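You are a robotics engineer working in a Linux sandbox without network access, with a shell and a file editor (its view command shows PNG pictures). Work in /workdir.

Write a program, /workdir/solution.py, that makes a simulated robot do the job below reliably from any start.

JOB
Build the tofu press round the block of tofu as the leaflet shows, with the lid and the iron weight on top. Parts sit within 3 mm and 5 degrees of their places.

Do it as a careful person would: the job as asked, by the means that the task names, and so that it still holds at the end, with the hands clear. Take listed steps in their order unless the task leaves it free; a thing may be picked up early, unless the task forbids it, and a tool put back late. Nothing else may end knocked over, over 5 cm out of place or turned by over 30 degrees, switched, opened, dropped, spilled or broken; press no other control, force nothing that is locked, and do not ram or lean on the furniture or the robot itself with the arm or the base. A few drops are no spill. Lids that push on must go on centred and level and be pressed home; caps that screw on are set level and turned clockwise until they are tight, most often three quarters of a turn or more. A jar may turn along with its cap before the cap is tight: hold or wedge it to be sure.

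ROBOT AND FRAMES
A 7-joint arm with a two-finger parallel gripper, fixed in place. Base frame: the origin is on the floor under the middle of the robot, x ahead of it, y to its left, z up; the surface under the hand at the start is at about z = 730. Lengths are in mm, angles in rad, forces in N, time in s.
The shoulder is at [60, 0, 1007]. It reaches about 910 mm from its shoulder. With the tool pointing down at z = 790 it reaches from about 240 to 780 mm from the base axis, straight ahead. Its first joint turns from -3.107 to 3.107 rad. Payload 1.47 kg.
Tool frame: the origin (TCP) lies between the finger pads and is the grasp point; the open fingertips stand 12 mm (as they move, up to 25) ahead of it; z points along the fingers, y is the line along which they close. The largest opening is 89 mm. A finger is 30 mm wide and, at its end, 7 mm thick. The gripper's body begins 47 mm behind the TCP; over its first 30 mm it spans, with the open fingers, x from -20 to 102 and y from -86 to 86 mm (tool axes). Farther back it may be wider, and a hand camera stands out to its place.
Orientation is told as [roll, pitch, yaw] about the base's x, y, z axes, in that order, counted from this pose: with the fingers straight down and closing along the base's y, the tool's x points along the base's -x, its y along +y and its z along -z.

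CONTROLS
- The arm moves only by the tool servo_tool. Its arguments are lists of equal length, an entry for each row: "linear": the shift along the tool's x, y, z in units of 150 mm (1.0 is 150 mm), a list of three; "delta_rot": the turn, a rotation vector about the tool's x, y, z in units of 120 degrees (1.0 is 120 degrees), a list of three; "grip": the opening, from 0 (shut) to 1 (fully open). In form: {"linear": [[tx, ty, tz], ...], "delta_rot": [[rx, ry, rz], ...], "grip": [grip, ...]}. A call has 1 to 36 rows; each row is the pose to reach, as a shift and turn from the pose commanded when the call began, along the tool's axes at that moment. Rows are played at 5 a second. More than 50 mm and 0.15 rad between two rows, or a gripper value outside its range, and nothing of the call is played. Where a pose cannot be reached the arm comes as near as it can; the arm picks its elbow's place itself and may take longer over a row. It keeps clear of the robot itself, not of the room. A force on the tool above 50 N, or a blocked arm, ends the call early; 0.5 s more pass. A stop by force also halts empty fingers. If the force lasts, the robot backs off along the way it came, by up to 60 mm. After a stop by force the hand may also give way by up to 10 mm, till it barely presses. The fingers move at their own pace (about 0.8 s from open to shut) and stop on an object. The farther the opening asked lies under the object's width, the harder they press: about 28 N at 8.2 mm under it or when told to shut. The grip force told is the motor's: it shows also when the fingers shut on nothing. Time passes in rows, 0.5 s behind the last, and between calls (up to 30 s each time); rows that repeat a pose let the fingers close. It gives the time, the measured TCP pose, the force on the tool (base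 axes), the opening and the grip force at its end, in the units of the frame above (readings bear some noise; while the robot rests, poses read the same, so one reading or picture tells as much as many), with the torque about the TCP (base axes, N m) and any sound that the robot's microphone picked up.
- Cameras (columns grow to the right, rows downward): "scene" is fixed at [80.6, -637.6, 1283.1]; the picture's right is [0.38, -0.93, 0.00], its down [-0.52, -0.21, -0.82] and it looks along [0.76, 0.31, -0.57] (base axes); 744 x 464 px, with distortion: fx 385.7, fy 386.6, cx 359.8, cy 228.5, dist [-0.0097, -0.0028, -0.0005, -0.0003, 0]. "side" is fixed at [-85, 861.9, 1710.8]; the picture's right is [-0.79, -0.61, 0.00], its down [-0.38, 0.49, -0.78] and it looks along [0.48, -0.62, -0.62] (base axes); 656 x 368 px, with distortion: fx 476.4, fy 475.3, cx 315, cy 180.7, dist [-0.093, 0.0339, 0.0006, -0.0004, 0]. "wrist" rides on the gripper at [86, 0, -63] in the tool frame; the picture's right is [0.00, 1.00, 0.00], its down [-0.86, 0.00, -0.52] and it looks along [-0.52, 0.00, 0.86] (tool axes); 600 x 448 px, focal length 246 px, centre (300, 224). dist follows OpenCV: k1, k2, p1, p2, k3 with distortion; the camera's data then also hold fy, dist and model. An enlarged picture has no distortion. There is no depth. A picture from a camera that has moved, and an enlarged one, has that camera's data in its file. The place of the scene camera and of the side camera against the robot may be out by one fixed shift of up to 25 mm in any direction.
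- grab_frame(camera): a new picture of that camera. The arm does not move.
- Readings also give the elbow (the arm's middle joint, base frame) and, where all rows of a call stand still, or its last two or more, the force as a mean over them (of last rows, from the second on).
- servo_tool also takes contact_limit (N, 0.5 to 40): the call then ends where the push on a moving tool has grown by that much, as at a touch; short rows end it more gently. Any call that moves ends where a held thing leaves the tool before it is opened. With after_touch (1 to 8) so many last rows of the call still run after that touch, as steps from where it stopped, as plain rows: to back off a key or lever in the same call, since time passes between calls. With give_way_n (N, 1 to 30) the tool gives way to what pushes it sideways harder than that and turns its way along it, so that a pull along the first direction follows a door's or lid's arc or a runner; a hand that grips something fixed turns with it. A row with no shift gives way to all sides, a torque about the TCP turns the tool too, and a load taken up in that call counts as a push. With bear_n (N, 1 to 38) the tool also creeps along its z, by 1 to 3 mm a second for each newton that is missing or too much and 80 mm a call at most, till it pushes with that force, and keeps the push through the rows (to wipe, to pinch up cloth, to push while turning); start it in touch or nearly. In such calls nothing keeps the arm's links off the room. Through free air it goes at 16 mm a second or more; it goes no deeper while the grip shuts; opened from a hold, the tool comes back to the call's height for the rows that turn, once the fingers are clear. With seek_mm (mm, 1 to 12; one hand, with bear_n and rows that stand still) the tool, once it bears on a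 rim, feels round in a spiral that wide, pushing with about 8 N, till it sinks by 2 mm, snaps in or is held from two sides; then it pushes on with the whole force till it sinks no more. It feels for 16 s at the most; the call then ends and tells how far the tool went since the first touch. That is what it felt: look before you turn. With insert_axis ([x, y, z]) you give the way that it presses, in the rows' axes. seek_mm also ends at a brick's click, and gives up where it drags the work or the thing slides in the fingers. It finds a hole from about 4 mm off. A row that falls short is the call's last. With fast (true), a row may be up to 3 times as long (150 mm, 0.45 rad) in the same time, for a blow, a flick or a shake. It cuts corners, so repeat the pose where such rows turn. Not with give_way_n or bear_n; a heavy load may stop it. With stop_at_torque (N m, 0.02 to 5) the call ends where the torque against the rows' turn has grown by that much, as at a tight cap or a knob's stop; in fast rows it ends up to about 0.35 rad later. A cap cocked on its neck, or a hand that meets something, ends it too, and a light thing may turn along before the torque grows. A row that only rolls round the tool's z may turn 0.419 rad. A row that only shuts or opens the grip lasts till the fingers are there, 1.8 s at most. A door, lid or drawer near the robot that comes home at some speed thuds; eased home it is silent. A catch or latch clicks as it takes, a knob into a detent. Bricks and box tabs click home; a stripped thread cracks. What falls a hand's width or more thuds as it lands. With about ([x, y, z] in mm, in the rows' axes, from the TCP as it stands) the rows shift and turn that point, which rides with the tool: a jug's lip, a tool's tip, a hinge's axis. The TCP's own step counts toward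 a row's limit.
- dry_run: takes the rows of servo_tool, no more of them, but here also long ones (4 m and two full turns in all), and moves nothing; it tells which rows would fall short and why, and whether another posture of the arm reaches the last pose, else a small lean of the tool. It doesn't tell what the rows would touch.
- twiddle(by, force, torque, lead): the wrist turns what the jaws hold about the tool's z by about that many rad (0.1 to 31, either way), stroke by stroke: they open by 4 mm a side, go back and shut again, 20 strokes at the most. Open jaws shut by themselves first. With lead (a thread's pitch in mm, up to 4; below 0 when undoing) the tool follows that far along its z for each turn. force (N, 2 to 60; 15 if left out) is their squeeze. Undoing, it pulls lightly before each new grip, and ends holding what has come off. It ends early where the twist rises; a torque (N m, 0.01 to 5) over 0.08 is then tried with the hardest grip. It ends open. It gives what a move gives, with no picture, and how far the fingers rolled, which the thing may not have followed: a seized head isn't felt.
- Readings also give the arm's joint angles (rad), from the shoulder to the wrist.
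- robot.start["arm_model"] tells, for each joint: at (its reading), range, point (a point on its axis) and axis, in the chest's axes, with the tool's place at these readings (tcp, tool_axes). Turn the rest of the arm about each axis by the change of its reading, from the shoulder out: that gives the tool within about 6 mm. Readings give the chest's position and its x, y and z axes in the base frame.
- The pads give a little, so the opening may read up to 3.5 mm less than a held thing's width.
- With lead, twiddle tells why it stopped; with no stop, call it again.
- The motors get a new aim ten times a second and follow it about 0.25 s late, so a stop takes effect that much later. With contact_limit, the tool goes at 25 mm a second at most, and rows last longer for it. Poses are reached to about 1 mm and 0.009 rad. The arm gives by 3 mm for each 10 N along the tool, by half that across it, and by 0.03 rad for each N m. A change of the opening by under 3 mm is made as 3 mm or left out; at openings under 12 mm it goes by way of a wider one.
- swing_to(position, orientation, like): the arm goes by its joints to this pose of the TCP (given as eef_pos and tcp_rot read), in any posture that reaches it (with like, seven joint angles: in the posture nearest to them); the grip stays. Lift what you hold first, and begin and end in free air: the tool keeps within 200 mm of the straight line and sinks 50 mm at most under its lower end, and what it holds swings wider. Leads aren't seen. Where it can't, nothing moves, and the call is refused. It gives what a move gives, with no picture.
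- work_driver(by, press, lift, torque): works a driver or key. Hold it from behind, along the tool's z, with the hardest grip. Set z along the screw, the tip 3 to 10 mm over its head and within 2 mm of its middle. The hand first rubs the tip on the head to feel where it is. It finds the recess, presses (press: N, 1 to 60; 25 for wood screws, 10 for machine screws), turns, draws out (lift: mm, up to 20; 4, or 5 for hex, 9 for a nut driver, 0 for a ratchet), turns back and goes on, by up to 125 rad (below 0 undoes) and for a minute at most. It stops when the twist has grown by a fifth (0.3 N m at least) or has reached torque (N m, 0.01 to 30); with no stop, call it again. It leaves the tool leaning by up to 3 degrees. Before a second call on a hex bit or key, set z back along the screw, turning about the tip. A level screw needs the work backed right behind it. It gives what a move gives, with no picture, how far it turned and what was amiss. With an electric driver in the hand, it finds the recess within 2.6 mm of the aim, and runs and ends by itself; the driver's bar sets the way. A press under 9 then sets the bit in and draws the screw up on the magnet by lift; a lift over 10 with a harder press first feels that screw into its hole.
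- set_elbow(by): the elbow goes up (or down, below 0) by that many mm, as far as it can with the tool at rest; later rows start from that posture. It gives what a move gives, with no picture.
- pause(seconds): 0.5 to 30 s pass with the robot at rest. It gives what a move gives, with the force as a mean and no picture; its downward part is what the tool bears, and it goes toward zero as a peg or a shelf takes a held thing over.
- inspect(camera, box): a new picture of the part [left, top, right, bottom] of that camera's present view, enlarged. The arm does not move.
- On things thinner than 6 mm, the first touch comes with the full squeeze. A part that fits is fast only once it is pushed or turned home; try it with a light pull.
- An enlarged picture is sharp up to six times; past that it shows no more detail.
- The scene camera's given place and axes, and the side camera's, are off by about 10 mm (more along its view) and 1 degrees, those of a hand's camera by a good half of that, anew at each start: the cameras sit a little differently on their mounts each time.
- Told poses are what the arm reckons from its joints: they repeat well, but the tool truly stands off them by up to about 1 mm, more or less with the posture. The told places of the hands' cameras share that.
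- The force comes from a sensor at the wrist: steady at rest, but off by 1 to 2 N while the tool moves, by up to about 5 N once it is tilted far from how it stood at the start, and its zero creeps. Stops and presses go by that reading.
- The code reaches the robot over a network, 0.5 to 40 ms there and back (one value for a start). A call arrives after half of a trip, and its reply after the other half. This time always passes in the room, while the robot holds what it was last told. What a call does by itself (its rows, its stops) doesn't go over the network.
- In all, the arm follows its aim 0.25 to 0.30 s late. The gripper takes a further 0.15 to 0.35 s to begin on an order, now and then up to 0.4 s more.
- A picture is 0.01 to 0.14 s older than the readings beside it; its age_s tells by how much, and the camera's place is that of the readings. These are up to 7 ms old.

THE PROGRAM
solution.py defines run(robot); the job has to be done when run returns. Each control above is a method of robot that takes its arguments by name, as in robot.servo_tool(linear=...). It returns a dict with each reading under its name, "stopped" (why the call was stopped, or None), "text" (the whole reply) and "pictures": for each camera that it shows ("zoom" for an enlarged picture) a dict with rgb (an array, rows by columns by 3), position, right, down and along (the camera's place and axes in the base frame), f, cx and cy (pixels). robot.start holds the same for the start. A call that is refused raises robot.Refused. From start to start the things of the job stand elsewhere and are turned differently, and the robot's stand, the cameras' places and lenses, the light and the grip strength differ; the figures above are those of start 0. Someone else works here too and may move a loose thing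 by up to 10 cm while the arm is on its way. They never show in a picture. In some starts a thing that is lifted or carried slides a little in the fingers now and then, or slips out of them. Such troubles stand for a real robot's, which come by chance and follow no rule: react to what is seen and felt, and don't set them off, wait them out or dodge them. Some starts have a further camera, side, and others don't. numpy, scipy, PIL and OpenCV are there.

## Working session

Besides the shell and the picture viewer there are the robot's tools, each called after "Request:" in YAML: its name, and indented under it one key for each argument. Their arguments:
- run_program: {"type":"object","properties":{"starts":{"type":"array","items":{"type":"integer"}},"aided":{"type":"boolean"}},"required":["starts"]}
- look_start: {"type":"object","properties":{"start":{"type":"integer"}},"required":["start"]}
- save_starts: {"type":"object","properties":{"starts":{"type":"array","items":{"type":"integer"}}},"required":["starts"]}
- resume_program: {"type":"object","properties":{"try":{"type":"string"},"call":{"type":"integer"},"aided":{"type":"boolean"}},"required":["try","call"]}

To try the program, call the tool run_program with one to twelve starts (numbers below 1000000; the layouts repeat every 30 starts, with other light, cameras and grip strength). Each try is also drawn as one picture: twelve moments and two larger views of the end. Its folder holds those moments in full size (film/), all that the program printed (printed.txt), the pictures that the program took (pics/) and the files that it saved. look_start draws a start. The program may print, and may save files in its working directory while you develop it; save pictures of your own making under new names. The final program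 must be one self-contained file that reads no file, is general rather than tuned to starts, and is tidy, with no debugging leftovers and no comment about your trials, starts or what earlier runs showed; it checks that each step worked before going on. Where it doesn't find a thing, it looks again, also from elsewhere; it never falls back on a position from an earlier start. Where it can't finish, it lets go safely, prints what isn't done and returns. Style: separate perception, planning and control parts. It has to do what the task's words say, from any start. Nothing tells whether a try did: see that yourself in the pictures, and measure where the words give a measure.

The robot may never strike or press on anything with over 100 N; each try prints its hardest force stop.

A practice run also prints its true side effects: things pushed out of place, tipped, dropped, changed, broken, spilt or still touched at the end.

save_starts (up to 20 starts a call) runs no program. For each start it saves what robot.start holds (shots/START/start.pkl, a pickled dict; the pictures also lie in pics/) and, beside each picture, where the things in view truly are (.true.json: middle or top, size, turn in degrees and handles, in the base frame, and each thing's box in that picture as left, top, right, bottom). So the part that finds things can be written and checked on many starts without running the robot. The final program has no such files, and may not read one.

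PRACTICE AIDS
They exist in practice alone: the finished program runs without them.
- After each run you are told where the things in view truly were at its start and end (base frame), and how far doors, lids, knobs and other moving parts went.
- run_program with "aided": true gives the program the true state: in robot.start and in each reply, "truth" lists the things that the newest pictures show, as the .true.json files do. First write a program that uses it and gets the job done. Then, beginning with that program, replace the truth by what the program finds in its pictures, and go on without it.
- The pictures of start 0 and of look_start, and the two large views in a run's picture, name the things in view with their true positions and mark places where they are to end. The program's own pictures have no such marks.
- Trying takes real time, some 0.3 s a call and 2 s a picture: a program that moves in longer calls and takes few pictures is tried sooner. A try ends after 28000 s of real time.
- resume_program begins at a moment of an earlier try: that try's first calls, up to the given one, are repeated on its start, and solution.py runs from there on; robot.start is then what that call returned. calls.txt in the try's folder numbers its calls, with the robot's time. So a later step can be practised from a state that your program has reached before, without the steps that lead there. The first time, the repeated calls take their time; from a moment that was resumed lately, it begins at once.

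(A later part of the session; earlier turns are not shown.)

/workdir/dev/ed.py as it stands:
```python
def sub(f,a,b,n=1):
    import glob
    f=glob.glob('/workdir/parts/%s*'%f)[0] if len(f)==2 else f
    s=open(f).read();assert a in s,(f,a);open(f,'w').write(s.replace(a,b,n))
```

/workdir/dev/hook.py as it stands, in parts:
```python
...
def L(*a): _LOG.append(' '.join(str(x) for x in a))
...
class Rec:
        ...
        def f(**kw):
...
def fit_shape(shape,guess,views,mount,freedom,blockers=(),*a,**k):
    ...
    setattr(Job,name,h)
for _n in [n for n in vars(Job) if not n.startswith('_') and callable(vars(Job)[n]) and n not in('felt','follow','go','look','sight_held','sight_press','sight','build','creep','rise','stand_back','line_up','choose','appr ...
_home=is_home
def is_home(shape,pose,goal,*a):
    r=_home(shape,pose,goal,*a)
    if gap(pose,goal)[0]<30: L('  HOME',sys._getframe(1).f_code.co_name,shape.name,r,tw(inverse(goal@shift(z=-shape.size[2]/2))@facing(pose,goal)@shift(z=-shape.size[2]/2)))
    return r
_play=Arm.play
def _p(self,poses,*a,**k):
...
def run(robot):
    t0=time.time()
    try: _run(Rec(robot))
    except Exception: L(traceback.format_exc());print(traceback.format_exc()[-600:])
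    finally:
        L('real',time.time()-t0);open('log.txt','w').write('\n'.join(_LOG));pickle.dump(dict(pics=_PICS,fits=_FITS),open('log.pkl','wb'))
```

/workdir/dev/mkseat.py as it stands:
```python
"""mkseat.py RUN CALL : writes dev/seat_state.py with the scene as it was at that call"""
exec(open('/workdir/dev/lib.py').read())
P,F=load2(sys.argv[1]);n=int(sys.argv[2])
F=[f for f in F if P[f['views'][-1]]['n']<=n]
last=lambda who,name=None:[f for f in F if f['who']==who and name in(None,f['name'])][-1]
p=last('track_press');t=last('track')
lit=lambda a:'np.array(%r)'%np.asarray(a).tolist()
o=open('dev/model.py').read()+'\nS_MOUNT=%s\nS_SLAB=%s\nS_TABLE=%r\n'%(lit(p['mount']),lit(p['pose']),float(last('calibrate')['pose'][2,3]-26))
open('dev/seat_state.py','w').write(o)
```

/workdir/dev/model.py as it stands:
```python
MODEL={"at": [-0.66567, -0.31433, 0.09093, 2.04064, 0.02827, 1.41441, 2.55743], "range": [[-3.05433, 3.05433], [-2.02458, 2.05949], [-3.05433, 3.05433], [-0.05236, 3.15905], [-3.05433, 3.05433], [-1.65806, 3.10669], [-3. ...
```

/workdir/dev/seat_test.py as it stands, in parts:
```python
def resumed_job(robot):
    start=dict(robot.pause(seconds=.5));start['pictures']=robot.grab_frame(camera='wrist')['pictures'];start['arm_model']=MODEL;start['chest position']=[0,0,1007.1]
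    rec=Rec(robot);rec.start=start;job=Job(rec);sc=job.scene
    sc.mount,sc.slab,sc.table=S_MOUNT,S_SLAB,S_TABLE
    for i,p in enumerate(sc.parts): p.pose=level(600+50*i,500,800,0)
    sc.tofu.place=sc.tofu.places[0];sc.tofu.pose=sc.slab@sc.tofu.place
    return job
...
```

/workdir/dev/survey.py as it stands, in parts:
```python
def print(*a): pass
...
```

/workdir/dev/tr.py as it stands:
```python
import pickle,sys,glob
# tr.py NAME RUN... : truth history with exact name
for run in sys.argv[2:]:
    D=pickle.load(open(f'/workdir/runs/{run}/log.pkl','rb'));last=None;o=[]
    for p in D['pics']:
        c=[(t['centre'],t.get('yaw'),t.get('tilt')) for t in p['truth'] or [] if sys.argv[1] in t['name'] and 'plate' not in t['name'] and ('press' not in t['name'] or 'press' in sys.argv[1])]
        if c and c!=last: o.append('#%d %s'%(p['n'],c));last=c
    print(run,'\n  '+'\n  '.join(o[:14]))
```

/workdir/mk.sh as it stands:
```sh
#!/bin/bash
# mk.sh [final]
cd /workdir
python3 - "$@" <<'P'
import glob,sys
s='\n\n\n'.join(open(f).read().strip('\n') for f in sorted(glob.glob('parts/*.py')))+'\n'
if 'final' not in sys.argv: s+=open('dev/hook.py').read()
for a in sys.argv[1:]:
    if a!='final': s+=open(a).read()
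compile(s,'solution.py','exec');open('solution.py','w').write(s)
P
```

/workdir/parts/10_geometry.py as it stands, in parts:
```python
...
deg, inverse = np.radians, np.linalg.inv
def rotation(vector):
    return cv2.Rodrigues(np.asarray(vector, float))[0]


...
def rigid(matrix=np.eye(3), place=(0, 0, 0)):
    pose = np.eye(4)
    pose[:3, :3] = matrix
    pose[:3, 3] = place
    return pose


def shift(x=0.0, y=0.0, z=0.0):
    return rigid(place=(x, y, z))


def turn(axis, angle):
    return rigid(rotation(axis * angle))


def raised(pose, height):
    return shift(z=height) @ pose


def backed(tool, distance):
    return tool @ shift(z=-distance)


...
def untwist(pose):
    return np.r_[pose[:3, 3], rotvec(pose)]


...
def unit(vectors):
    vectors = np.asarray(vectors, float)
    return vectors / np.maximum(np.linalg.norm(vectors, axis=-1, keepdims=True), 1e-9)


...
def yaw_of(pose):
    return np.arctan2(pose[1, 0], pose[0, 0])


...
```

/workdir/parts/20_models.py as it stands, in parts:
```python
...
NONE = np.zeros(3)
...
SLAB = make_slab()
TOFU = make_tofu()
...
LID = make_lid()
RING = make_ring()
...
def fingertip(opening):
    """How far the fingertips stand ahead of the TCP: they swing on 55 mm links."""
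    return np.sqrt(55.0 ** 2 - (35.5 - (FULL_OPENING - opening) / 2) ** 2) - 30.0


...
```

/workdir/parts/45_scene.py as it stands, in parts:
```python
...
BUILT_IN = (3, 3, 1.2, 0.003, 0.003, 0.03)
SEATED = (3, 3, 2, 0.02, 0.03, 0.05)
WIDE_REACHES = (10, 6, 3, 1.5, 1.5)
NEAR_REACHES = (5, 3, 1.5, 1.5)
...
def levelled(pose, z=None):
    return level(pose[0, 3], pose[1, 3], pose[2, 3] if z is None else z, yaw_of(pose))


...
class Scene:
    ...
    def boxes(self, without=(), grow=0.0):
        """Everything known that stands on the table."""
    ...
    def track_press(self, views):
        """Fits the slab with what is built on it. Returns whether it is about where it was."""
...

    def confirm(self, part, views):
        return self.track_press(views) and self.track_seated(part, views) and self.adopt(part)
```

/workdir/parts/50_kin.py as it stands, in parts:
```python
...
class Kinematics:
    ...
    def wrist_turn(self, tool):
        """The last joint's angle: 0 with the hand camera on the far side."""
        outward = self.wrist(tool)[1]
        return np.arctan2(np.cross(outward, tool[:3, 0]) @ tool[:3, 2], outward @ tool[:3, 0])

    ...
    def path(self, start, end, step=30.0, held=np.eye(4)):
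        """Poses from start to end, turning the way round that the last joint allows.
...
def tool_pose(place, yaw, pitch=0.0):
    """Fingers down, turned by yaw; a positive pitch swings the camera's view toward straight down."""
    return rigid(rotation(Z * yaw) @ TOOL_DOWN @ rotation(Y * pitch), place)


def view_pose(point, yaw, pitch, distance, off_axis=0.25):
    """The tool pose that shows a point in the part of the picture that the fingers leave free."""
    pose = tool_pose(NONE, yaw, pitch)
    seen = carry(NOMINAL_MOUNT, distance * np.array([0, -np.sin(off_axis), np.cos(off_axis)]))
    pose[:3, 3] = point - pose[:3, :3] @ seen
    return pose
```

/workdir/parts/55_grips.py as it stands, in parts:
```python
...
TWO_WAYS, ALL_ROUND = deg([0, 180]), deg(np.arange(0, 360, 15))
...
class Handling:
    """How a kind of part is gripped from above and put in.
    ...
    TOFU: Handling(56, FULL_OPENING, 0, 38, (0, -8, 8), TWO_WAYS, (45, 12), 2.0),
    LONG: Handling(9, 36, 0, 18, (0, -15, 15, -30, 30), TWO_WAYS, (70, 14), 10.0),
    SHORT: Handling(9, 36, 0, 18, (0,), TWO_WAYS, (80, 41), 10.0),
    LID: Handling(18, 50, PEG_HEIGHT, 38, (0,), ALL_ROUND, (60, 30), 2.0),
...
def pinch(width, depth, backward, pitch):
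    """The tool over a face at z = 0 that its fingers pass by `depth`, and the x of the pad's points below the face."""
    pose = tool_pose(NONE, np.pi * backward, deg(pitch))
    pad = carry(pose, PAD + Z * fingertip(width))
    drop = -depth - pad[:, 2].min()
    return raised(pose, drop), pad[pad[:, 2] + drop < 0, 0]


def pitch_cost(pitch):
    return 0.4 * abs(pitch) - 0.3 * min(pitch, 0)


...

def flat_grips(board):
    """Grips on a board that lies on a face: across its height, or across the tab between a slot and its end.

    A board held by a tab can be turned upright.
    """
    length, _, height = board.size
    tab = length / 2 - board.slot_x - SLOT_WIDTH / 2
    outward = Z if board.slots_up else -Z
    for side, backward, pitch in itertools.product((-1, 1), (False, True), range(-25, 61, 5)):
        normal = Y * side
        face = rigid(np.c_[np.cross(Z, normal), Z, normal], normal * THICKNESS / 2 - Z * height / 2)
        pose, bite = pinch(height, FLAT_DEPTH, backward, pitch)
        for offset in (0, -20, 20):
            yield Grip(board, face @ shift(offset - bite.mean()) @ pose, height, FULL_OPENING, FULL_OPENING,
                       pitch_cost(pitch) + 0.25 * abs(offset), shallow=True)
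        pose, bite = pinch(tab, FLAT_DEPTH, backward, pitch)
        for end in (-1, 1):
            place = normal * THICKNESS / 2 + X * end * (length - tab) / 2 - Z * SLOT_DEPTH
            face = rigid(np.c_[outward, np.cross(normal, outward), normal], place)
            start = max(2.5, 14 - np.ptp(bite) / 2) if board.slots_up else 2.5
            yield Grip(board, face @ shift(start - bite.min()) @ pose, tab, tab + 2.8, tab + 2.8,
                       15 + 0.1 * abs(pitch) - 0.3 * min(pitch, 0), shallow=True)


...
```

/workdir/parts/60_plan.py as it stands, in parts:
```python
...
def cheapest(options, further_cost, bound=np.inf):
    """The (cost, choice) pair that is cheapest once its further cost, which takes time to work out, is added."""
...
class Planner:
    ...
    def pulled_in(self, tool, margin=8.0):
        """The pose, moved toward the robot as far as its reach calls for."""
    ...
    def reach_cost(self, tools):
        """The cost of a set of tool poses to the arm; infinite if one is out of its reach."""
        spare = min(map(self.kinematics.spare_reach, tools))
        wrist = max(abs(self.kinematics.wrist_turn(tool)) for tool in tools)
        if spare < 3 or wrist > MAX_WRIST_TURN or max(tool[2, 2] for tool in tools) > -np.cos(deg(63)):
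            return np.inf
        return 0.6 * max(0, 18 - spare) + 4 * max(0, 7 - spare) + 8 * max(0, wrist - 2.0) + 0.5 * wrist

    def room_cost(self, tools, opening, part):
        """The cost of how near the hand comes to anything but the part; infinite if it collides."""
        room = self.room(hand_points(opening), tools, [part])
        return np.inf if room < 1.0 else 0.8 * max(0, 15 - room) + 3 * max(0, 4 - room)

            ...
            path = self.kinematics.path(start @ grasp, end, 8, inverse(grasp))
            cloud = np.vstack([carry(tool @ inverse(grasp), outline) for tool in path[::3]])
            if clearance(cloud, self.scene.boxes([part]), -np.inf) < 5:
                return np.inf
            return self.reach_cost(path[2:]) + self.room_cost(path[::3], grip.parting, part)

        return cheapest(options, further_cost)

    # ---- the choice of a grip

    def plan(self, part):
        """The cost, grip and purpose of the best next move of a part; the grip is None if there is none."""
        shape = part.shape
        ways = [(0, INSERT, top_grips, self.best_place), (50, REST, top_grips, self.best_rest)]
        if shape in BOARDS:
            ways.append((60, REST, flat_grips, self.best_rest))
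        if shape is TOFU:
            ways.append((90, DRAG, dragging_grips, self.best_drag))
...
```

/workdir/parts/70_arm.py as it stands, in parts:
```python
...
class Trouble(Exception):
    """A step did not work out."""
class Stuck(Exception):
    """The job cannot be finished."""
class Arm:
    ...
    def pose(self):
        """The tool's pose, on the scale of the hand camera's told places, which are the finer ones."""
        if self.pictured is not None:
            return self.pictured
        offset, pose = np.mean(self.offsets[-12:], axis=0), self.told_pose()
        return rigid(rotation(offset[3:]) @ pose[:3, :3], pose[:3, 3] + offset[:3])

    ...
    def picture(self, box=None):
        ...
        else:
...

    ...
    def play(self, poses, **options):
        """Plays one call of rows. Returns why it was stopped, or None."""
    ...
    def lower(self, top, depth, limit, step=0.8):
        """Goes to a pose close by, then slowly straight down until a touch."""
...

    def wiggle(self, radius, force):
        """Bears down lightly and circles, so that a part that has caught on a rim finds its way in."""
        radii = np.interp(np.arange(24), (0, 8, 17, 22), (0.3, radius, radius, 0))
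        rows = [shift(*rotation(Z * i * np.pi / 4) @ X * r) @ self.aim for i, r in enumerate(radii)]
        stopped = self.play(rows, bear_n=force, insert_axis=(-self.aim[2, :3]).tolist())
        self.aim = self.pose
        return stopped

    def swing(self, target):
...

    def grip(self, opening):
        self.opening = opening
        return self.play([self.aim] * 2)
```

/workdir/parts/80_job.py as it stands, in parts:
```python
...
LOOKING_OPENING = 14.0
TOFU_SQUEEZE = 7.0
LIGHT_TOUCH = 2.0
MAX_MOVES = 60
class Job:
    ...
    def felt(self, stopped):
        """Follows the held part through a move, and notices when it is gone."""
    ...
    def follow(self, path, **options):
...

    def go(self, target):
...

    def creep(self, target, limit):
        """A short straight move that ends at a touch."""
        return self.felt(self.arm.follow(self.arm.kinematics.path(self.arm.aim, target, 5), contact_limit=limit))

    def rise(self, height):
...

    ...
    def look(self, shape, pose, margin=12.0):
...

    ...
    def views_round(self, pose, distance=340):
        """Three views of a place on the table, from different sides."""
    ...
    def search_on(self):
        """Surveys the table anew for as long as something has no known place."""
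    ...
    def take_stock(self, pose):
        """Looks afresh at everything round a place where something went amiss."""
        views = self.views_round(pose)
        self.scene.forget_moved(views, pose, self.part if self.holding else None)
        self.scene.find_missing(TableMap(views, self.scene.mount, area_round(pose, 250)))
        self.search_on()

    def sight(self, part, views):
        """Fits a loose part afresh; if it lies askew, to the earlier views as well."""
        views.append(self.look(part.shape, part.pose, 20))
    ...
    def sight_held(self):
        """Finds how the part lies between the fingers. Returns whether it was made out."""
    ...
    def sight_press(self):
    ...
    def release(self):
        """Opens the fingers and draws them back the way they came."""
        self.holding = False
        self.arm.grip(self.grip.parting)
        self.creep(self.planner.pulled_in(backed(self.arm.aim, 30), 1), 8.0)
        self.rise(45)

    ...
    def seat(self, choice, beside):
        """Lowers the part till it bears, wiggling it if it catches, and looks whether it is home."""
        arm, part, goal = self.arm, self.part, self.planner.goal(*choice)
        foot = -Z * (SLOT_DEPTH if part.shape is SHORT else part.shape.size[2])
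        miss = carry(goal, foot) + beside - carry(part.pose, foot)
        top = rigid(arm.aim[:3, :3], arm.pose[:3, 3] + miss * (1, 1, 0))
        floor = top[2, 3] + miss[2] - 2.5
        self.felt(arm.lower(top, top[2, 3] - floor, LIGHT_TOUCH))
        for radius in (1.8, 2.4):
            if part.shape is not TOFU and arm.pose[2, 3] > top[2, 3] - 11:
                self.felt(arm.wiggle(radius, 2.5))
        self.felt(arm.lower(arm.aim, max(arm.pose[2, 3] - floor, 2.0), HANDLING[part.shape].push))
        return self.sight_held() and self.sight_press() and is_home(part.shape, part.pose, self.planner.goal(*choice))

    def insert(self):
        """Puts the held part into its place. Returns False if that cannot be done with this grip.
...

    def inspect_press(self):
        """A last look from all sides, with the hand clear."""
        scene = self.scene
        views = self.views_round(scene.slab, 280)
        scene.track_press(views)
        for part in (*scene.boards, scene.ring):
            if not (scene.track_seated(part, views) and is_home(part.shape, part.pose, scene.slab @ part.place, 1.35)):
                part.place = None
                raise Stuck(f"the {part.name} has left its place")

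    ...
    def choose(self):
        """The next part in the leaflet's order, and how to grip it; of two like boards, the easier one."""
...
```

```bash
cd /workdir && cat parts/50_kin.py; sed -n 1,115p parts/10_geometry.py | grep -E "^def |^[A-Z_]+ =|\"\"\"" ; head -3 runs/033_start2/calls.txt; sed -n 166,170p runs/033_start2/calls.txt | cut -c1-200
```

```text
# =============================================================================
# Planning: reach, paths and view points
# =============================================================================

MAX_WRIST_TURN = 2.7


class Kinematics:
    """What the arm can reach with its elbow up, from the arm model of the start."""

    def __init__(self, start):
        model = start["arm_model"]
        points, axes = np.array(model["point"]), np.array(model["axis"])
        self.shoulder = points[1] + start["chest position"]
        self.upper = np.linalg.norm(points[3] - points[1])
        self.fore = np.linalg.norm(points[5] - points[3])
        to_tcp = np.array(model["tcp"]) - points[5]
        self.hand = to_tcp @ axes[6]
        self.offset = np.linalg.norm(to_tcp - self.hand * axes[6])

    def wrist(self, tool):
        """The wrist's centre from the shoulder, and the outward direction across the tool."""
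        flange = tool[:3, 3] - self.hand * tool[:3, 2] - self.shoulder
        outward = unit(flange - (flange @ tool[:3, 2]) * tool[:3, 2])
        return flange - self.offset * outward, outward

    def spare_reach(self, tool):
        stretch = np.linalg.norm(self.wrist(tool)[0])
        return min(self.upper + self.fore - stretch, stretch - 200.0)

    def wrist_turn(self, tool):
        """The last joint's angle: 0 with the hand camera on the far side."""
        outward = self.wrist(tool)[1]
        return np.arctan2(np.cross(outward, tool[:3, 0]) @ tool[:3, 2], outward @ tool[:3, 0])

    def reaches(self, tool, margin=4.0):
        return self.spare_reach(tool) >= margin and abs(self.wrist_turn(tool)) <= MAX_WRIST_TURN

    def posture(self, tool):
        """Rough joint angles of the plain, elbow-up posture."""
        centre = self.wrist(tool)[0]
        return [float(np.arctan2(centre[1], centre[0])), 0.0, 0.0, 1.8, 0.0, 1.4, float(self.wrist_turn(tool))]

    def path(self, start, end, step=30.0, held=np.eye(4)):
        """Poses from start to end, turning the way round that the last joint allows.

        The frame `held`, fixed to the tool, goes straight and only turns about
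        the vertical, apart from the difference between its two tilts.
        """
        a, b = start @ held, end @ held
        relative = Rotation.from_matrix(b[:3, :3] @ a[:3, :3].T)
        quaternion = relative.as_quat()
        yaw = wrap(2 * np.arctan2(quaternion[2], quaternion[3]))
        lean = rotvec(rotation(-Z * yaw) @ relative.as_matrix())
        azimuth = wrap(np.arctan2(end[1, 3], end[0, 3]) - np.arctan2(start[1, 3], start[0, 3]))
        wanted = azimuth - (self.wrist_turn(end) - self.wrist_turn(start))
        if abs(wanted - yaw) > np.pi + 0.5:
            yaw += 2 * np.pi * np.sign(wanted - yaw)
        angle = np.hypot(yaw, np.linalg.norm(lean))
        travel = np.linalg.norm(b[:3, 3] - a[:3, 3]) + angle * np.linalg.norm(held[:3, 3])
        count = int(max(travel / step, angle / 0.11)) + 3
        shares = np.cumsum(np.minimum(np.minimum(np.arange(count), np.arange(count)[::-1]) + 1.0, 2.0))
        back = inverse(held)
        return [rigid(rotation(Z * yaw * s) @ rotation(lean * s) @ a[:3, :3], a[:3, 3] + s * (b - a)[:3, 3]) @ back
                for s in shares / shares[-1]]


def tool_pose(place, yaw, pitch=0.0):
    """Fingers down, turned by yaw; a positive pitch swings the camera's view toward straight down."""
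    return rigid(rotation(Z * yaw) @ TOOL_DOWN @ rotation(Y * pitch), place)


def view_pose(point, yaw, pitch, distance, off_axis=0.25):
    """The tool pose that shows a point in the part of the picture that the fingers leave free."""
    pose = tool_pose(NONE, yaw, pitch)
    seen = carry(NOMINAL_MOUNT, distance * np.array([0, -np.sin(off_axis), np.cos(off_axis)]))
    pose[:3, 3] = point - pose[:3, :3] @ seen
    return pose

"""Builds the tofu press as its leaflet shows.
"""
TOOL_DOWN = np.diag([-1.0, 1.0, -1.0])
TABLE_Z = 730.0
def rotation(vector):
def rotvec(matrix):
def rigid(matrix=np.eye(3), place=(0, 0, 0)):
def shift(x=0.0, y=0.0, z=0.0):
def turn(axis, angle):
def raised(pose, height):
def backed(tool, distance):
def about(point, motion):
    """The motion, made about a point instead of the origin."""
def level(x, y, z, yaw):
def twist(step):
def untwist(pose):
def carry(pose, points):
def unit(vectors):
def dots(a, b):
def wrap(angle):
def yaw_of(pose):
def tilt_of(pose):
def gap(a, b):
    """Distance and angle between two poses."""
def box_distances(points, pose, half):
    """How far each point lies outside a box; below zero inside it."""
def depth_inside(points, boxes):
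1 1.4 s servo_tool
2 6.1 s swing_to
3 7.3 s pause
166 262.4 s inspect
167 265.9 s servo_tool
168 267.1 s pause
169 267.1 s inspect
170 268.7 s servo_tool
```

```bash
cd /workdir && export PYTHONPATH=$PYTHONPATH:/workdir && python3 dev/mkseat.py 033_start2 166 && sed -n '1,/return job/p' dev/seat_test.py > dev/nudge_test.py && cat >> dev/nudge_test.py <<'E'
def run(robot):
  try:
    job=resumed_job(robot);sc=job.scene;arm=job.arm
    for b,pl in ((sc.boards[0],0),(sc.boards[1],1)): b.place=b.places[pl];b.pose=sc.slab@b.place
    b=sc.boards[2];b.place=min(b.places,key=lambda p:np.hypot(*((sc.slab@p)[:2,3]-(569,46))));b.pose=sc.slab@b.place
    job.part=sc.tofu
    def measure():
        yaw=yaw_of(sc.slab)+np.pi/2
        tool=min((tool_pose(NONE,yaw+s) for s in (0,np.pi)),key=lambda t:abs(arm.kinematics.wrist_turn(shift(*sc.slab[:3,3])@t)))
        tool[:3,3]=sc.slab[:3,3]+Z*135-tool[:3,0]*70
        arm.opening=0;job.go(tool)
        v=job.look(SLAB,sc.slab);sc.track_press([v])
        g=fit_shape(TOFU,sc.slab@shift(z=48),[v],sc.mount,(3,3,.7,.005,.005,.04),sc.boxes([sc.tofu],1.0),(6,3,1.5,1.5))
        d=untwist(inverse(sc.slab@shift(z=48))@g.pose)
        return d,g.score,[t['centre'] for t in _PICS[-1]['truth'] if 'firm' in t['name']],tool
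    d,s,t,tool=measure();print(d.round(2),round(s,2),t)
    for force,mv in ((2.5,(3,0)),(3.5,(3,0)),(4.5,(3,0)),(4.5,(0,-2.5)),(3.5,(0,2.5)),(3.5,(-3,0)),(2.5,(-3,0)),(3,(3,0))):
        top=rigid(tool[:3,:3],sc.slab[:3,3]+Z*(48+fingertip(0)+5))
        job.go(raised(top,45));job.creep(top,3.0)
        arm.lower(arm.aim,10,1.5);z=arm.pose[2,3];f0=arm.force.copy()
        v=sc.slab[:3,:3]@np.r_[mv,0]
        rows=[shift(*v*s)@arm.aim for s in np.r_[np.zeros(5),np.linspace(0,1,10),1,1]]
        st=arm.play(rows,bear_n=force,insert_axis=(-arm.aim[2,:3]).tolist());arm.aim=arm.pose;f=arm.force.copy();z2=arm.pose[2,3]
        job.rise(50)
        d2,s,t,tool=measure();print(force,mv,'moved',(d2-d).round(2)[[0,1,5]],round(s,2),t,'F',f0.round(1),f.round(1),'z %.1f %.1f'%(z,z2),st);d=d2
  except Exception: print(traceback.format_exc()[-900:])
  finally: open('log.txt','w').write('\n'.join(_LOG))
E
./mk.sh dev/seat_state.py dev/nudge_test.py; ls runs | tail -3
```

```text
033_start7
033_start8
033_start9
```

Request:
resume_program:
  try: "033_start2"
  call: 166
  aided: true

```text
start 2: the program ran to its end; ended at 384 s after 69 calls; force stops 0; side effects: none; picture: runs/034_start2/film.png
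truly, at the start (base frame, mm): grooved stone slab middle [513.0, 75.0, 743.0], turned -27.0 degrees; firm tofu block middle [410.0, -113.0, 763.0], turned 116.0 degrees; long mould board middle [617.0, 339.0, 777.0], turned -93.0 degrees; short mould board middle [514.0, 345.0, 773.0], turned -93.0 degrees; long mould board middle [669.0, 336.0, 777.0], turned -93.0 degrees; short mould board middle [566.0, 342.0, 773.0], turned -93.0 degrees; pressing lid middle [748.0, -180.0, 765.0], turned 85.0 degrees; iron ring weight middle [716.0, 55.0, 745.0], turned -75.0 degrees; board holder middle [592.0, 341.0, 740.0], turned -93.0 degrees
truly, at the end (base frame, mm): grooved stone slab middle [513.0, 75.0, 743.0], turned -27.0 degrees; firm tofu block middle [513.0, 76.0, 780.0], turned 153.0 degrees; long mould board middle [530.0, 107.0, 787.0], turned 153.0 degrees; short mould board middle [570.0, 46.0, 791.0], turned -117.0 degrees; long mould board middle [497.0, 42.0, 787.0], turned 153.0 degrees; short mould board middle [563.0, 342.0, 773.0], turned -93.0 degrees; pressing lid middle [748.0, -180.0, 765.0], turned 85.0 degrees; iron ring weight middle [716.0, 55.0, 745.0], turned -75.0 degrees; blue tofu plate middle [454.0, -153.0, 734.0], turned -98.0 degrees; board holder middle [589.0, 341.0, 740.0], turned -93.0 degrees; leaflet middle [923.0, 55.0, 863.0], turned -96.0 degrees
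[ 4.24  0.18 -0.02 -0.    0.    0.  ] 0.97 [[510.0, 76.0, 780.0]]
2.5 (3, 0) moved [ 0.12 -0.18 -0.  ] 0.97 [[510.0, 76.0, 780.0]] F [0.1 0.1 0. ] [0.3 0.1 0.3] z 828.9 825.5 None
3.5 (3, 0) moved [ 0.2  -0.08 -0.  ] 0.98 [[510.0, 77.0, 780.0]] F [ 0.   0.2 -0.1] [-1.3  0.2  3.1] z 828.8 823.9 None
4.5 (3, 0) moved [ 0.73 -0.1   0.  ] 0.98 [[509.0, 77.0, 780.0]] F [-1.4 -0.2  2.4] [ 0.6 -0.4  3.8] z 828.4 823.5 None
4.5 (0, -2.5) moved [-0.92 -1.2   0.  ] 0.98 [[511.0, 78.0, 780.0]] F [0.1 0.1 0.1] [-0.6 -0.1  4.1] z 828.5 822.6 None
3.5 (0, 2.5) moved [-0.7   1.11 -0.  ] 0.97 [[511.0, 77.0, 780.0]] F [ 0.   0.3 -0.2] [-0.4  1.1  2.8] z 828.4 824.0 None
3.5 (-3, 0) moved [-2.55 -0.02 -0.  ] 0.97 [[513.0, 76.0, 780.0]] F [-0.1  0.   0.2] [-0.7  0.6  2.6] z 828.9 824.7 None
2.5 (-3, 0) moved [-0.75 -0.2  -0.  ] 0.98 [[514.0, 76.0, 780.0]] F [-0.2  0.2  0.2] [-1.  -0.1  3.9] z 828.8 828.3 None
3 (3, 0) moved [ 0.16  0.09 -0.  ] 0.98 [[513.0, 76.0, 780.0]] F [0.  0.  0.1] [ 0.8 -0.4  2.4] z 828.8 824.6 None
```

```bash
cd /workdir && sed -i 's/for force,mv in .*/for force,mv in ((3.5,(-6,0)),(3.5,(6,0)),(4,(-6,0)),(4,(0,4.5)),(4,(0,-4.5)),(4,(8,0)),(4,(-4.5,0)),(4,(-4.5,0)),(4,(0,0))):/' dev/nudge_test.py && sed -i 's/arm.lower(arm.aim,10,1.5)/arm.lower(arm.aim,12,2.0)/' dev/nudge_test.py && ./mk.sh dev/seat_state.py dev/nudge_test.py
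```

```text
(no output)
```

Request:
resume_program:
  try: "033_start2"
  call: 166
  aided: true

```text
start 2: the program ran to its end; ended at 399 s after 77 calls; force stops 0; side effects: none; picture: runs/035_start2/film.png
truly, at the start (base frame, mm): grooved stone slab middle [513.0, 75.0, 743.0], turned -27.0 degrees; firm tofu block middle [410.0, -113.0, 763.0], turned 116.0 degrees; long mould board middle [617.0, 339.0, 777.0], turned -93.0 degrees; short mould board middle [514.0, 345.0, 773.0], turned -93.0 degrees; long mould board middle [669.0, 336.0, 777.0], turned -93.0 degrees; short mould board middle [566.0, 342.0, 773.0], turned -93.0 degrees; pressing lid middle [748.0, -180.0, 765.0], turned 85.0 degrees; iron ring weight middle [716.0, 55.0, 745.0], turned -75.0 degrees; board holder middle [592.0, 341.0, 740.0], turned -93.0 degrees
truly, at the end (base frame, mm): grooved stone slab middle [513.0, 75.0, 743.0], turned -27.0 degrees; firm tofu block middle [516.0, 78.0, 780.0], turned 153.0 degrees; long mould board middle [530.0, 107.0, 787.0], turned 153.0 degrees; short mould board middle [570.0, 46.0, 791.0], turned -117.0 degrees; long mould board middle [497.0, 42.0, 787.0], turned 153.0 degrees; short mould board middle [563.0, 342.0, 773.0], turned -93.0 degrees; pressing lid middle [748.0, -180.0, 765.0], turned 85.0 degrees; iron ring weight middle [716.0, 55.0, 745.0], turned -75.0 degrees; blue tofu plate middle [454.0, -153.0, 734.0], turned -98.0 degrees; board holder middle [589.0, 341.0, 740.0], turned -93.0 degrees; leaflet middle [923.0, 55.0, 863.0], turned -96.0 degrees
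[ 4.25  0.2  -0.   -0.    0.    0.  ] 0.98 [[510.0, 76.0, 780.0]]
3.5 (-6, 0) moved [-2.93 -0.41 -0.  ] 0.98 [[513.0, 76.0, 780.0]] F [-1.   0.1  2.3] [-1.8 -0.2  5.4] z 828.8 826.6 None
3.5 (6, 0) moved [ 2.61 -0.09 -0.  ] 0.98 [[511.0, 77.0, 780.0]] F [ 0.   0.2 -0.1] [ 0.2 -0.4  2.9] z 828.9 823.8 None
4 (-6, 0) moved [-3.24 -0.17 -0.01] 0.97 [[513.0, 76.0, 780.0]] F [-0.1  0.3  0. ] [0.3 0.3 1.5] z 829.0 824.4 None
4 (0, 4.5) moved [-0.08  0.13  0.  ] 0.98 [[513.0, 76.0, 780.0]] F [-0.4  0.   1.4] [-2.1 -0.4  8.1] z 828.4 823.5 None
4 (0, -4.5) moved [-0.44 -2.14  0.  ] 0.97 [[515.0, 77.0, 780.0]] F [ 0.   0.1 -0.2] [-0.4 -0.8  3.1] z 829.1 824.2 None
4 (8, 0) moved [ 5.22 -0.17  0.  ] 0.97 [[510.0, 80.0, 780.0]] F [-0.3  0.2  0.8] [-1.   0.1  4.1] z 829.2 824.0 None
4 (-4.5, 0) moved [-2.95 -0.15  0.  ] 0.96 [[513.0, 79.0, 780.0]] F [-0.2  0.3  0.7] [-0.1  0.   1.4] z 829.2 824.4 None
4 (-4.5, 0) moved [-1.97  1.42 -0.  ] 0.65 [[515.0, 78.0, 780.0]] F [0.  0.1 0. ] [0.3 0.5 1.7] z 828.6 824.9 None
4 (0, 0) moved [-0.46 -2.65  0.  ] 0.99 [[516.0, 78.0, 780.0]] F [-0.3 -0.2  0.4] [-1.5 -0.3  4.1] z 828.4 822.9 None
```

```bash
cd /workdir && ./cl 033_start7 216 232 f | cut -c1-200; python3 dev/tr.py lid 033_start7 033_start8 | cut -c1-100; grep -nE "force on the tool|50 N|above" runs/033_start1/log.txt | grep -v "changed by" | cut -c1-260 | head -8
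```

```text
 #216 r11 t348.5 pos [548.6 38.4 945.3] F [ 0.3 -0.2 -0.6] w 17.6 gf 26.5 
 TRUTH pressing lid [549.0, 38.0, 925.0] 104.0 tilt 1
 fit125 track_press press sc 0.81 n 313 [548.47 39.14 754.64] yaw 104.13 tilt 0.19 d (-0.01 0.07 -0.31 | 0.05 0.07 -0.01) true [549.0, 38.0, 925.0] 104.0 top 960.0
 #219 r8 cl3.0 t352.0 pos [549.5 38.1 919.9] F [ 0.1 -0.2 -0.4] w 17.6 gf 27.0 
 TRUTH pressing lid [550.0, 38.0, 899.0] 104.0 tilt 1
 fit126 track_held lid sc 0.86 n 76 [549.11 38.53 904.56] yaw 179.09 tilt 0.43 d (0.15 -0.26 -0.08 | -0.04 0.08 -0.03) true [550.0, 38.0, 899.0] 104.0 top 935.0
 fit127 track_press press sc 0.82 n 320 [548.86 39.19 754.60] yaw 104.11 tilt 0.29 d (-0.05 -0.40 -0.04 | -0.12 0.03 -0.02) true [550.0, 38.0, 899.0] 104.0 top 935.0
 #223 r9 cl3.0 t355.8 pos [549.6 38.6 889.1] F [ 0.1 -0.3 -0.3] w 17.6 gf 26.9 
 TRUTH pressing lid [550.0, 38.0, 869.0] 104.0 tilt 1
 fit128 track_held lid sc 0.85 n 77 [549.20 38.93 874.68] yaw 178.99 tilt 0.51 d (-0.03 -0.29 -0.04 | -0.07 0.07 -0.16) true [550.0, 38.0, 869.0] 104.0 top 905.0
 fit129 track_press press sc 0.82 n 346 [548.68 39.14 754.64] yaw 104.16 tilt 0.28 d (-0.01 0.19 0.05 | 0.01 0.05 0.05) true [550.0, 38.0, 869.0] 104.0 top 905.0
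> seat lid
 #227 r36 cl2.0 t364.9 pos [550.2 38.5 859. ] F [-1.2 -0.2 4.8] w 17.6 gf 27.1 
 #228 r4 cl2.0 t366.3 pos [548.9 38. 855.5] F [-0.3 -0.2 1.3] w 17.6 gf 26.9 
 TRUTH pressing lid [549.0, 38.0, 838.0] 104.0 tilt 0
 fit130 track_held lid sc 0.75 n 50 [548.56 38.82 841.84] yaw -179.33 tilt 3.87 d (0.39 -0.30 1.38 | -0.13 3.64 1.59) true [549.0, 38.0, 838.0] 104.0 top 873.0
 fit131 track_press press sc 0.81 n 354 [548.78 39.03 754.72] yaw 104.14 tilt 0.18 d (-0.12 -0.07 0.07 | 0.10 -0.01 -0.02) true [549.0, 38.0, 838.0] 104.0 top 873.0
 HOME seat lid False (-0.33 -1.60 -2.47 | -3.64 0.61 1.55)
 #232 r5 t369.3 pos [549.3 38.4 905.8] F [ 0.2 -0.2 -0.5] w 17.6 gf 27.2 
 TRUTH pressing lid [549.0, 38.0, 888.0] 104.0 tilt 0
 fit132 track_held lid sc 0.85 n 72 [548.81 38.35 891.63] yaw 177.19 tilt 0.27 d (-0.12 -0.09 1.20 | 0.15 -3.84 -1.93) true [549.0, 38.0, 888.0] 104.0 top 923.0
033_start7 
  
033_start8 
  
733:   #792 servo rows 4 {'contact_limit': 3.0} t1046.1 pos [449.4  77.5 859.1] F [ 0.2 -0.6  1.4] w 8.8 gf 27.8 stopped in row 4: the force on the tool passed its limit at 50 N (the readings are from after the stop); the commanded pose is now the measured one
1209:   #1342 servo rows 36 {'contact_limit': 10.0} t1763.7 pos [448.6  77.8 858.4] F [-0.5  0.   3.3] w 8.8 gf 28.3 stopped in row 7: the force on the tool passed its limit at 50 N (the readings are from after the stop); the commanded pose is now the measured
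1835:   #2082 servo rows 3 {'contact_limit': 3.0} t2704.7 pos [448.1  77.7 860.5] F [-2.  -0.1  3.5] w 8.8 gf 28.0 stopped in row 3: the force on the tool passed its limit at 50 N (the readings are from after the stop); the commanded pose is now the measured o
2500:   #2875 servo rows 4 {'contact_limit': 3.0} t3699.6 pos [448.5  77.5 857.5] F [0.5 1.4 4.3] w 8.8 gf 27.2 stopped in row 4: the force on the tool passed its limit at 50 N (the readings are from after the stop); the commanded pose is now the measured one 
2640:   #3040 servo rows 24 {'bear_n': 2.5} t3903.1 pos [447.8  78.  859.4] F [-1.6 -0.3  8.6] w 8.8 gf 28.2 stopped in row 2: the force on the tool passed its limit at 50 N (the readings are from after the stop); the commanded pose is now the measured one  er
```

```bash
cd /workdir && ./cl 033_start8 212 250 f | grep -v track_press | cut -c1-200
```

```text
 #212 r10 t326.8 pos [671.4 120.6 944.5] F [ 0. 0.5 -0.7] w 17.6 gf 26.3 
 TRUTH pressing lid [672.0, 120.0, 924.0] 12.0 tilt 0
 #215 r8 cl3.0 t330.2 pos [671.5 121.3 919.3] F [ 0.2 0.3 -0.9] w 17.6 gf 25.8 
 TRUTH pressing lid [672.0, 120.0, 899.0] 12.0 tilt 0
 fit131 track_held lid sc 0.85 n 72 [671.81 120.72 904.03] yaw 117.08 tilt 0.25 d (-0.06 -0.08 0.03 | 0.09 -0.08 0.09) true [672.0, 120.0, 899.0] 12.0 top 934.0
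 #219 r8 cl3.0 t333.6 pos [671.9 121.6 889.5] F [-0.1 0.3 -0.6] w 17.6 gf 25.5 
 TRUTH pressing lid [672.0, 121.0, 869.0] 12.0 tilt 0
 fit133 track_held lid sc 0.86 n 72 [671.86 121.09 874.53] yaw 116.99 tilt 0.28 d (-0.10 -0.08 0.03 | 0.10 -0.03 0.02) true [672.0, 121.0, 869.0] 12.0 top 904.0
> seat lid
 #223 r36 cl2.0 t342.9 pos [672.1 121.3 859.2] F [-1.2 -0.2 3.3] w 17.6 gf 26.2 
 #224 r4 cl2.0 t344.2 pos [671.7 121.3 857.6] F [-1.2 -0.2 4.2] w 17.6 gf 25.2 
 TRUTH pressing lid [672.0, 120.0, 839.0] 12.0 tilt 0
 fit135 track_held lid sc 0.73 n 54 [673.19 118.44 843.19] yaw 117.74 tilt 2.33 d (-2.80 -0.54 2.24 | 0.17 -2.11 0.73) true [672.0, 120.0, 839.0] 12.0 top 874.0
 fit139 track_held lid sc 0.77 n 53 [673.25 118.47 843.25] yaw 117.99 tilt 3.58 d (-2.49 -0.61 2.62 | 0.05 3.61 0.98) true [672.0, 120.0, 839.0] 12.0 top 874.0
 HOME seat lid False (0.11 -0.55 -1.16 | 3.42 1.12 1.00)
 #228 r5 t347.2 pos [671.1 121.6 904.6] F [ 0.1 0.2 -0.8] w 17.6 gf 26.1 
 TRUTH pressing lid [672.0, 120.0, 887.0] 12.0 tilt 0
 fit148 track_held lid sc 0.86 n 71 [670.50 122.79 890.27] yaw 116.05 tilt 0.20 d (2.63 -0.13 0.92 | -0.01 3.40 -0.92) true [672.0, 120.0, 887.0] 12.0 top 923.0
 #231 r4 t350.1 pos [671.6 121.1 941.6] F [ 0. 0.1 -1. ] w 17.6 gf 26.4 
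 #234 r7 cl3.0 t353.3 pos [671.4 121.6 915.2] F [-0.2 0.2 -0.5] w 17.6 gf 25.5 
 fit161 track_held lid sc 0.81 n 71 [671.55 120.94 900.35] yaw 117.09 tilt 0.42 d (0.14 -0.07 -0.04 | 0.04 0.14 0.10) true [672.0, 120.0, 899.0] 12.0 top 934.0
 #238 r8 cl3.0 t357.0 pos [672.1 121. 885.4] F [ 0. 0.2 -0.3] w 17.6 gf 25.5 
 fit163 track_held lid sc 0.85 n 71 [672.12 120.11 870.37] yaw 116.97 tilt 0.27 d (-0.17 -0.09 0.05 | 0.05 -0.10 -0.01) true [672.0, 120.0, 869.0] 12.0 top 904.0
> seat lid
 #242 r36 cl2.0 t361.3 pos [672.8 119.9 878. ] F [-0.2 0.6 0.2] w 17.6 gf 26.0 TOUCH13 
 #243 r24 {'bear_n': 2.5} t366.7 pos [672.4 120.1 876.8] F [0.3 0.9 2.3] w 17.6 gf 25.8 
 #244 r24 {'bear_n': 2.5} t372.0 pos [672.1 120.2 876.4] F [-1. 0.2 2.4] w 17.6 gf 25.9 
 #245 r29 cl2.0 t373.6 pos [672.2 120.2 876.5] F [-0.1 0.4 0.5] w 17.6 gf 25.5 TOUCH5 
 TRUTH pressing lid [672.0, 119.0, 860.0] 12.0 tilt 3
 fit165 track_held lid sc 0.82 n 75 [671.89 118.32 863.25] yaw 117.26 tilt 0.59 d (-0.99 0.50 1.68 | 0.22 0.42 0.33) true [672.0, 119.0, 860.0] 12.0 top 896.0
 HOME seat lid False (-0.67 -3.52 22.19 | -0.29 0.28 0.47)
 #249 r2 t375.9 pos [672.1 119.9 900.5] F [ 0. 0.3 -0.3] w 17.6 gf 25.9 
 fit167 track_held lid sc 0.86 n 71 [671.54 120.47 883.20] yaw 116.77 tilt 2.29 d (1.31 -0.03 -1.57 | 0.23 2.05 -0.19) true [673.0, 119.0, 883.0] 12.0 top 920.0
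```

```bash
cd /workdir && python3 - <<'E'
import sys;sys.path.insert(0,'dev')
from ed import sub
sub('55','LONG: Handling(9, 36, 0, 18,','LONG: Handling(9, 36, 0, 16.5,')
sub('55','SHORT: Handling(9, 36, 0, 18,','SHORT: Handling(9, 36, 0, 16.5,')
sub('55','def flat_grips(board):','''def fingertip_touches():
    """The (cost, pose) pairs of the shut fingers just over the middle of a face."""
    for pitch, spin in itertools.product((0, 15, 30, 45), ALL_ROUND[::6]):
        pose, bite = pinch(0, 1.0, False, pitch)
        yield pitch_cost(pitch), turn(Z, spin) @ shift(-bite.mean(), 0, 6) @ pose


def flat_grips(board):''')
sub('60','''    # ---- the choice of a grip
''','''    def best_touch(self, part):
        """A tool pose from which the fingertips can bear on the top of a part."""
        tools = [(cost, part.pose @ pose) for cost, pose in fingertip_touches()]
        options = [(cost + self.reach_cost([tool, raised(tool, 45)]), tool) for cost, tool in tools]
        return cheapest(options, lambda tool: self.room_cost([tool], 0, part))

    def overhead_view(self, pose, distance):
        """A tool pose whose camera looks straight down on a thing, with the thing's long way across the picture."""
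        tools = [self.pulled_in(view_pose(pose[:3, 3], yaw_of(pose) + deg(yaw), 0, distance, 0.45)) for yaw in (90, -90)]
        return min(tools, key=lambda tool: abs(self.kinematics.wrist_turn(tool)))

    # ---- the choice of a grip
''')
sub('70','''    def grip(self, opening):
        self.opening = opening
        return self.play([self.aim] * 2)''','''    def grip(self, opening):
        self.opening = opening
        return self.play([self.aim] * 2)

    def let_go(self, opening):
        """Opens where the tool truly is, so that it does not spring forward as its push ends."""
        self.opening = opening
        return self.play([self.pose] * 2)''')
sub('70','''    def wiggle(self, radius, force):
        """Bears down lightly and circles, so that a part that has caught on a rim finds its way in."""
        radii = np.interp(np.arange(24), (0, 8, 17, 22), (0.3, radius, radius, 0))
        rows = [shift(*rotation(Z * i * np.pi / 4) @ X * r) @ self.aim for i, r in enumerate(radii)]
        stopped = self.play(rows, bear_n=force, insert_axis=(-self.aim[2, :3]).tolist())
        self.aim = self.pose
        return stopped
''','''    def rub(self, shifts, force):
        """Moves sideways while bearing down with a force."""
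        rows = [shift(*offset) @ self.aim for offset in shifts]
        stopped = self.play(rows, bear_n=force, insert_axis=(-self.aim[2, :3]).tolist())
        self.aim = self.pose
        return stopped

    def wiggle(self, radius, force):
        """Bears down lightly and circles, so that a part that has caught on a rim finds its way in."""
        radii = np.interp(np.arange(24), (0, 8, 17, 22), (0.3, radius, radius, 0))
        return self.rub([rotation(Z * i * np.pi / 4) @ X * r for i, r in enumerate(radii)], force)
''')
sub('45','''    def confirm(self, part, views):''','''    def tofu_miss(self, views):
        """How far the tofu on the slab lies from its place, or None if the views do not show it."""
        tofu, home = self.tofu, self.slab @ self.tofu.place
        best = None
        for guess in (tofu.pose, *(home @ shift(x) for x in (0, -10, 10, -20, 20, -30, 30))):
            fit = fit_shape(TOFU, guess, views, self.mount, ON_SLAB, self.boxes([tofu], 1.0), (6, 3, 1.5, 1.5))
            if fit.score > (best.score if best else 0.55):
                best = fit
            if fit.score > 0.8:
                break
        if best is None:
            return None
        tofu.pose = levelled(best.pose, home[2, 3])
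        return (tofu.pose - home)[:3, 3]

    def confirm(self, part, views):''')
sub('45','SEATED = (3, 3, 2, 0.02, 0.03, 0.05)','SEATED = (3, 3, 2, 0.02, 0.03, 0.05)\nON_SLAB = (4, 4, 0.7, 0.005, 0.005, 0.05)')
sub('80','''        """A short straight move that ends at a touch."""
        return self.felt(self.arm.follow(self.arm.kinematics.path(self.arm.aim, target, 5), contact_limit=limit))
''','''        """A short straight move that ends at a touch. Returns whether there was one."""
        arm, before = self.arm, self.arm.force
        stopped = self.felt(arm.follow(arm.kinematics.path(arm.aim, target, 5), contact_limit=limit))
        return bool(stopped) or np.linalg.norm(arm.force - before) > limit
''')
sub('80','''        self.arm.grip(self.grip.parting)
        self.creep(self.planner.pulled_in(backed(self.arm.aim, 30), 1), 8.0)''','''        self.arm.let_go(self.grip.parting)
        self.creep(self.planner.pulled_in(backed(self.arm.aim, 30), 1), 8.0)''')
sub('80','''        return self.sight_held() and self.sight_press() and is_home(''','''        if part.shape in (LID, RING) and is_home(part.shape, part.pose, goal):
            return True
        return self.sight_held() and self.sight_press() and is_home(''')
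sub('80','''    def inspect_press(self):''','''    def sight_tofu(self):
        """Looks straight down into the press; if in doubt, from other sides too. Returns the tofu's miss."""
        scene = self.scene
        self.rise(scene.table + 150 - self.arm.pose[2, 3])
        self.go(self.planner.overhead_view(scene.tofu.pose, 160))
        views = [self.look(SLAB, scene.slab)]
        if not scene.track_press(views):
            self.take_stock(scene.slab)
            views = self.views_round(scene.slab, 260)
        miss = scene.tofu_miss(views)
        return scene.tofu_miss(views + self.views_round(scene.slab, 260)) if miss is None else miss

    def nudge_tofu(self, move):
        """Slides the tofu under the shut fingertips. It gives a little before it follows them."""
        arm, tool = self.arm, self.planner.best_touch(self.scene.tofu)[1]
        if tool is None:
            raise Stuck("the tofu cannot be reached to centre it")
        arm.opening = 0
        self.go(raised(tool, 45))
        if not self.creep(tool, 3.0):
            arm.lower(arm.aim, 12, LIGHT_TOUCH)
            arm.rub(np.outer(np.clip(np.arange(-4, 13) / 10, 0, 1), move + TOFU_GIVE * unit(move)), 3.5)
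        self.rise(50)

    def centre_tofu(self):
        """Sees to it that the tofu lies in the middle, clear of where the boards go down."""
        tofu = self.scene.tofu
        for allowed in (1.8, 1.2, 1.4, 1.6, 1.8, 2.2, 2.6):
            miss = self.sight_tofu()
            if miss is None:
                tofu.place = tofu.pose = None
                raise Trouble("the tofu is no longer on the slab")
            if np.linalg.norm(miss) < allowed:
                return
            self.nudge_tofu(-miss)
        raise Trouble("the tofu is not in the middle")

    def inspect_press(self):''')
sub('80','''            self.search_on()
            self.choose()''','''            self.search_on()
            if self.scene.tofu.place is not None and self.scene.lid.place is None:
                self.centre_tofu()
            self.choose()''')
sub('80','TOFU_SQUEEZE = 7.0','TOFU_SQUEEZE = 7.0\nTOFU_GIVE = 2.4')
s=open('dev/hook.py').read()
s=s.replace("'wide_view','search_on')","'wide_view','search_on','sight_tofu','centre_tofu')")
s=s.replace("_play=Arm.play","""_tm=Scene.tofu_miss
def _tmm(self,views):
    r=_tm(self,views);t={t['name']:t['centre'] for t in _PICS[-1]['truth'] or []}
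    L('  TOFU',r,np.array(t['firm tofu block'][:2])-t['grooved stone slab'][:2] if 'firm tofu block' in t and 'grooved stone slab' in t else '');return r
Scene.tofu_miss=_tmm
_SNAPS=[]
_mv=Job.move
def _move(self):
    sc=self.scene;lit=lambda a:None if a is None else np.asarray(a).tolist()
    if not self.holding:
        _SNAPS.append((self.arm.robot.n,dict(mount=lit(sc.mount),table=float(sc.table),slab=lit(sc.slab),rack=lit(sc.rack),leaflet=lit(sc.leaflet),grey=lit(sc.grey),spots=[(float(r),lit(p)) for r,p in sc.spots],
          parts=[(lit(p.pose),None if p.place is None else [q is p.place for q in p.places].index(True)) for p in sc.parts],model=self.arm.robot.start['arm_model'],chest=lit(self.arm.robot.start['chest position']),opening=float(self.arm.opening))))
        L('SNAP',self.arm.robot.n)
    return _mv(self)
Job.move=_move
_play=Arm.play""")
s=s.replace("pickle.dump(dict(pics=_PICS,fits=_FITS),open('log.pkl','wb'))","pickle.dump(dict(pics=_PICS,fits=_FITS),open('log.pkl','wb'));pickle.dump(_SNAPS,open('snaps.pkl','wb'))")
open('dev/hook.py','w').write(s)
E
sed -i 's/^> (take|seat|/^> (take|nudge_tofu|seat|/; s/\^> (take|seat|/^> (take|nudge_tofu|seat|/' sm; grep -c nudge sm; ./mk.sh; python3 -c "import solution"
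```

```text
1
```

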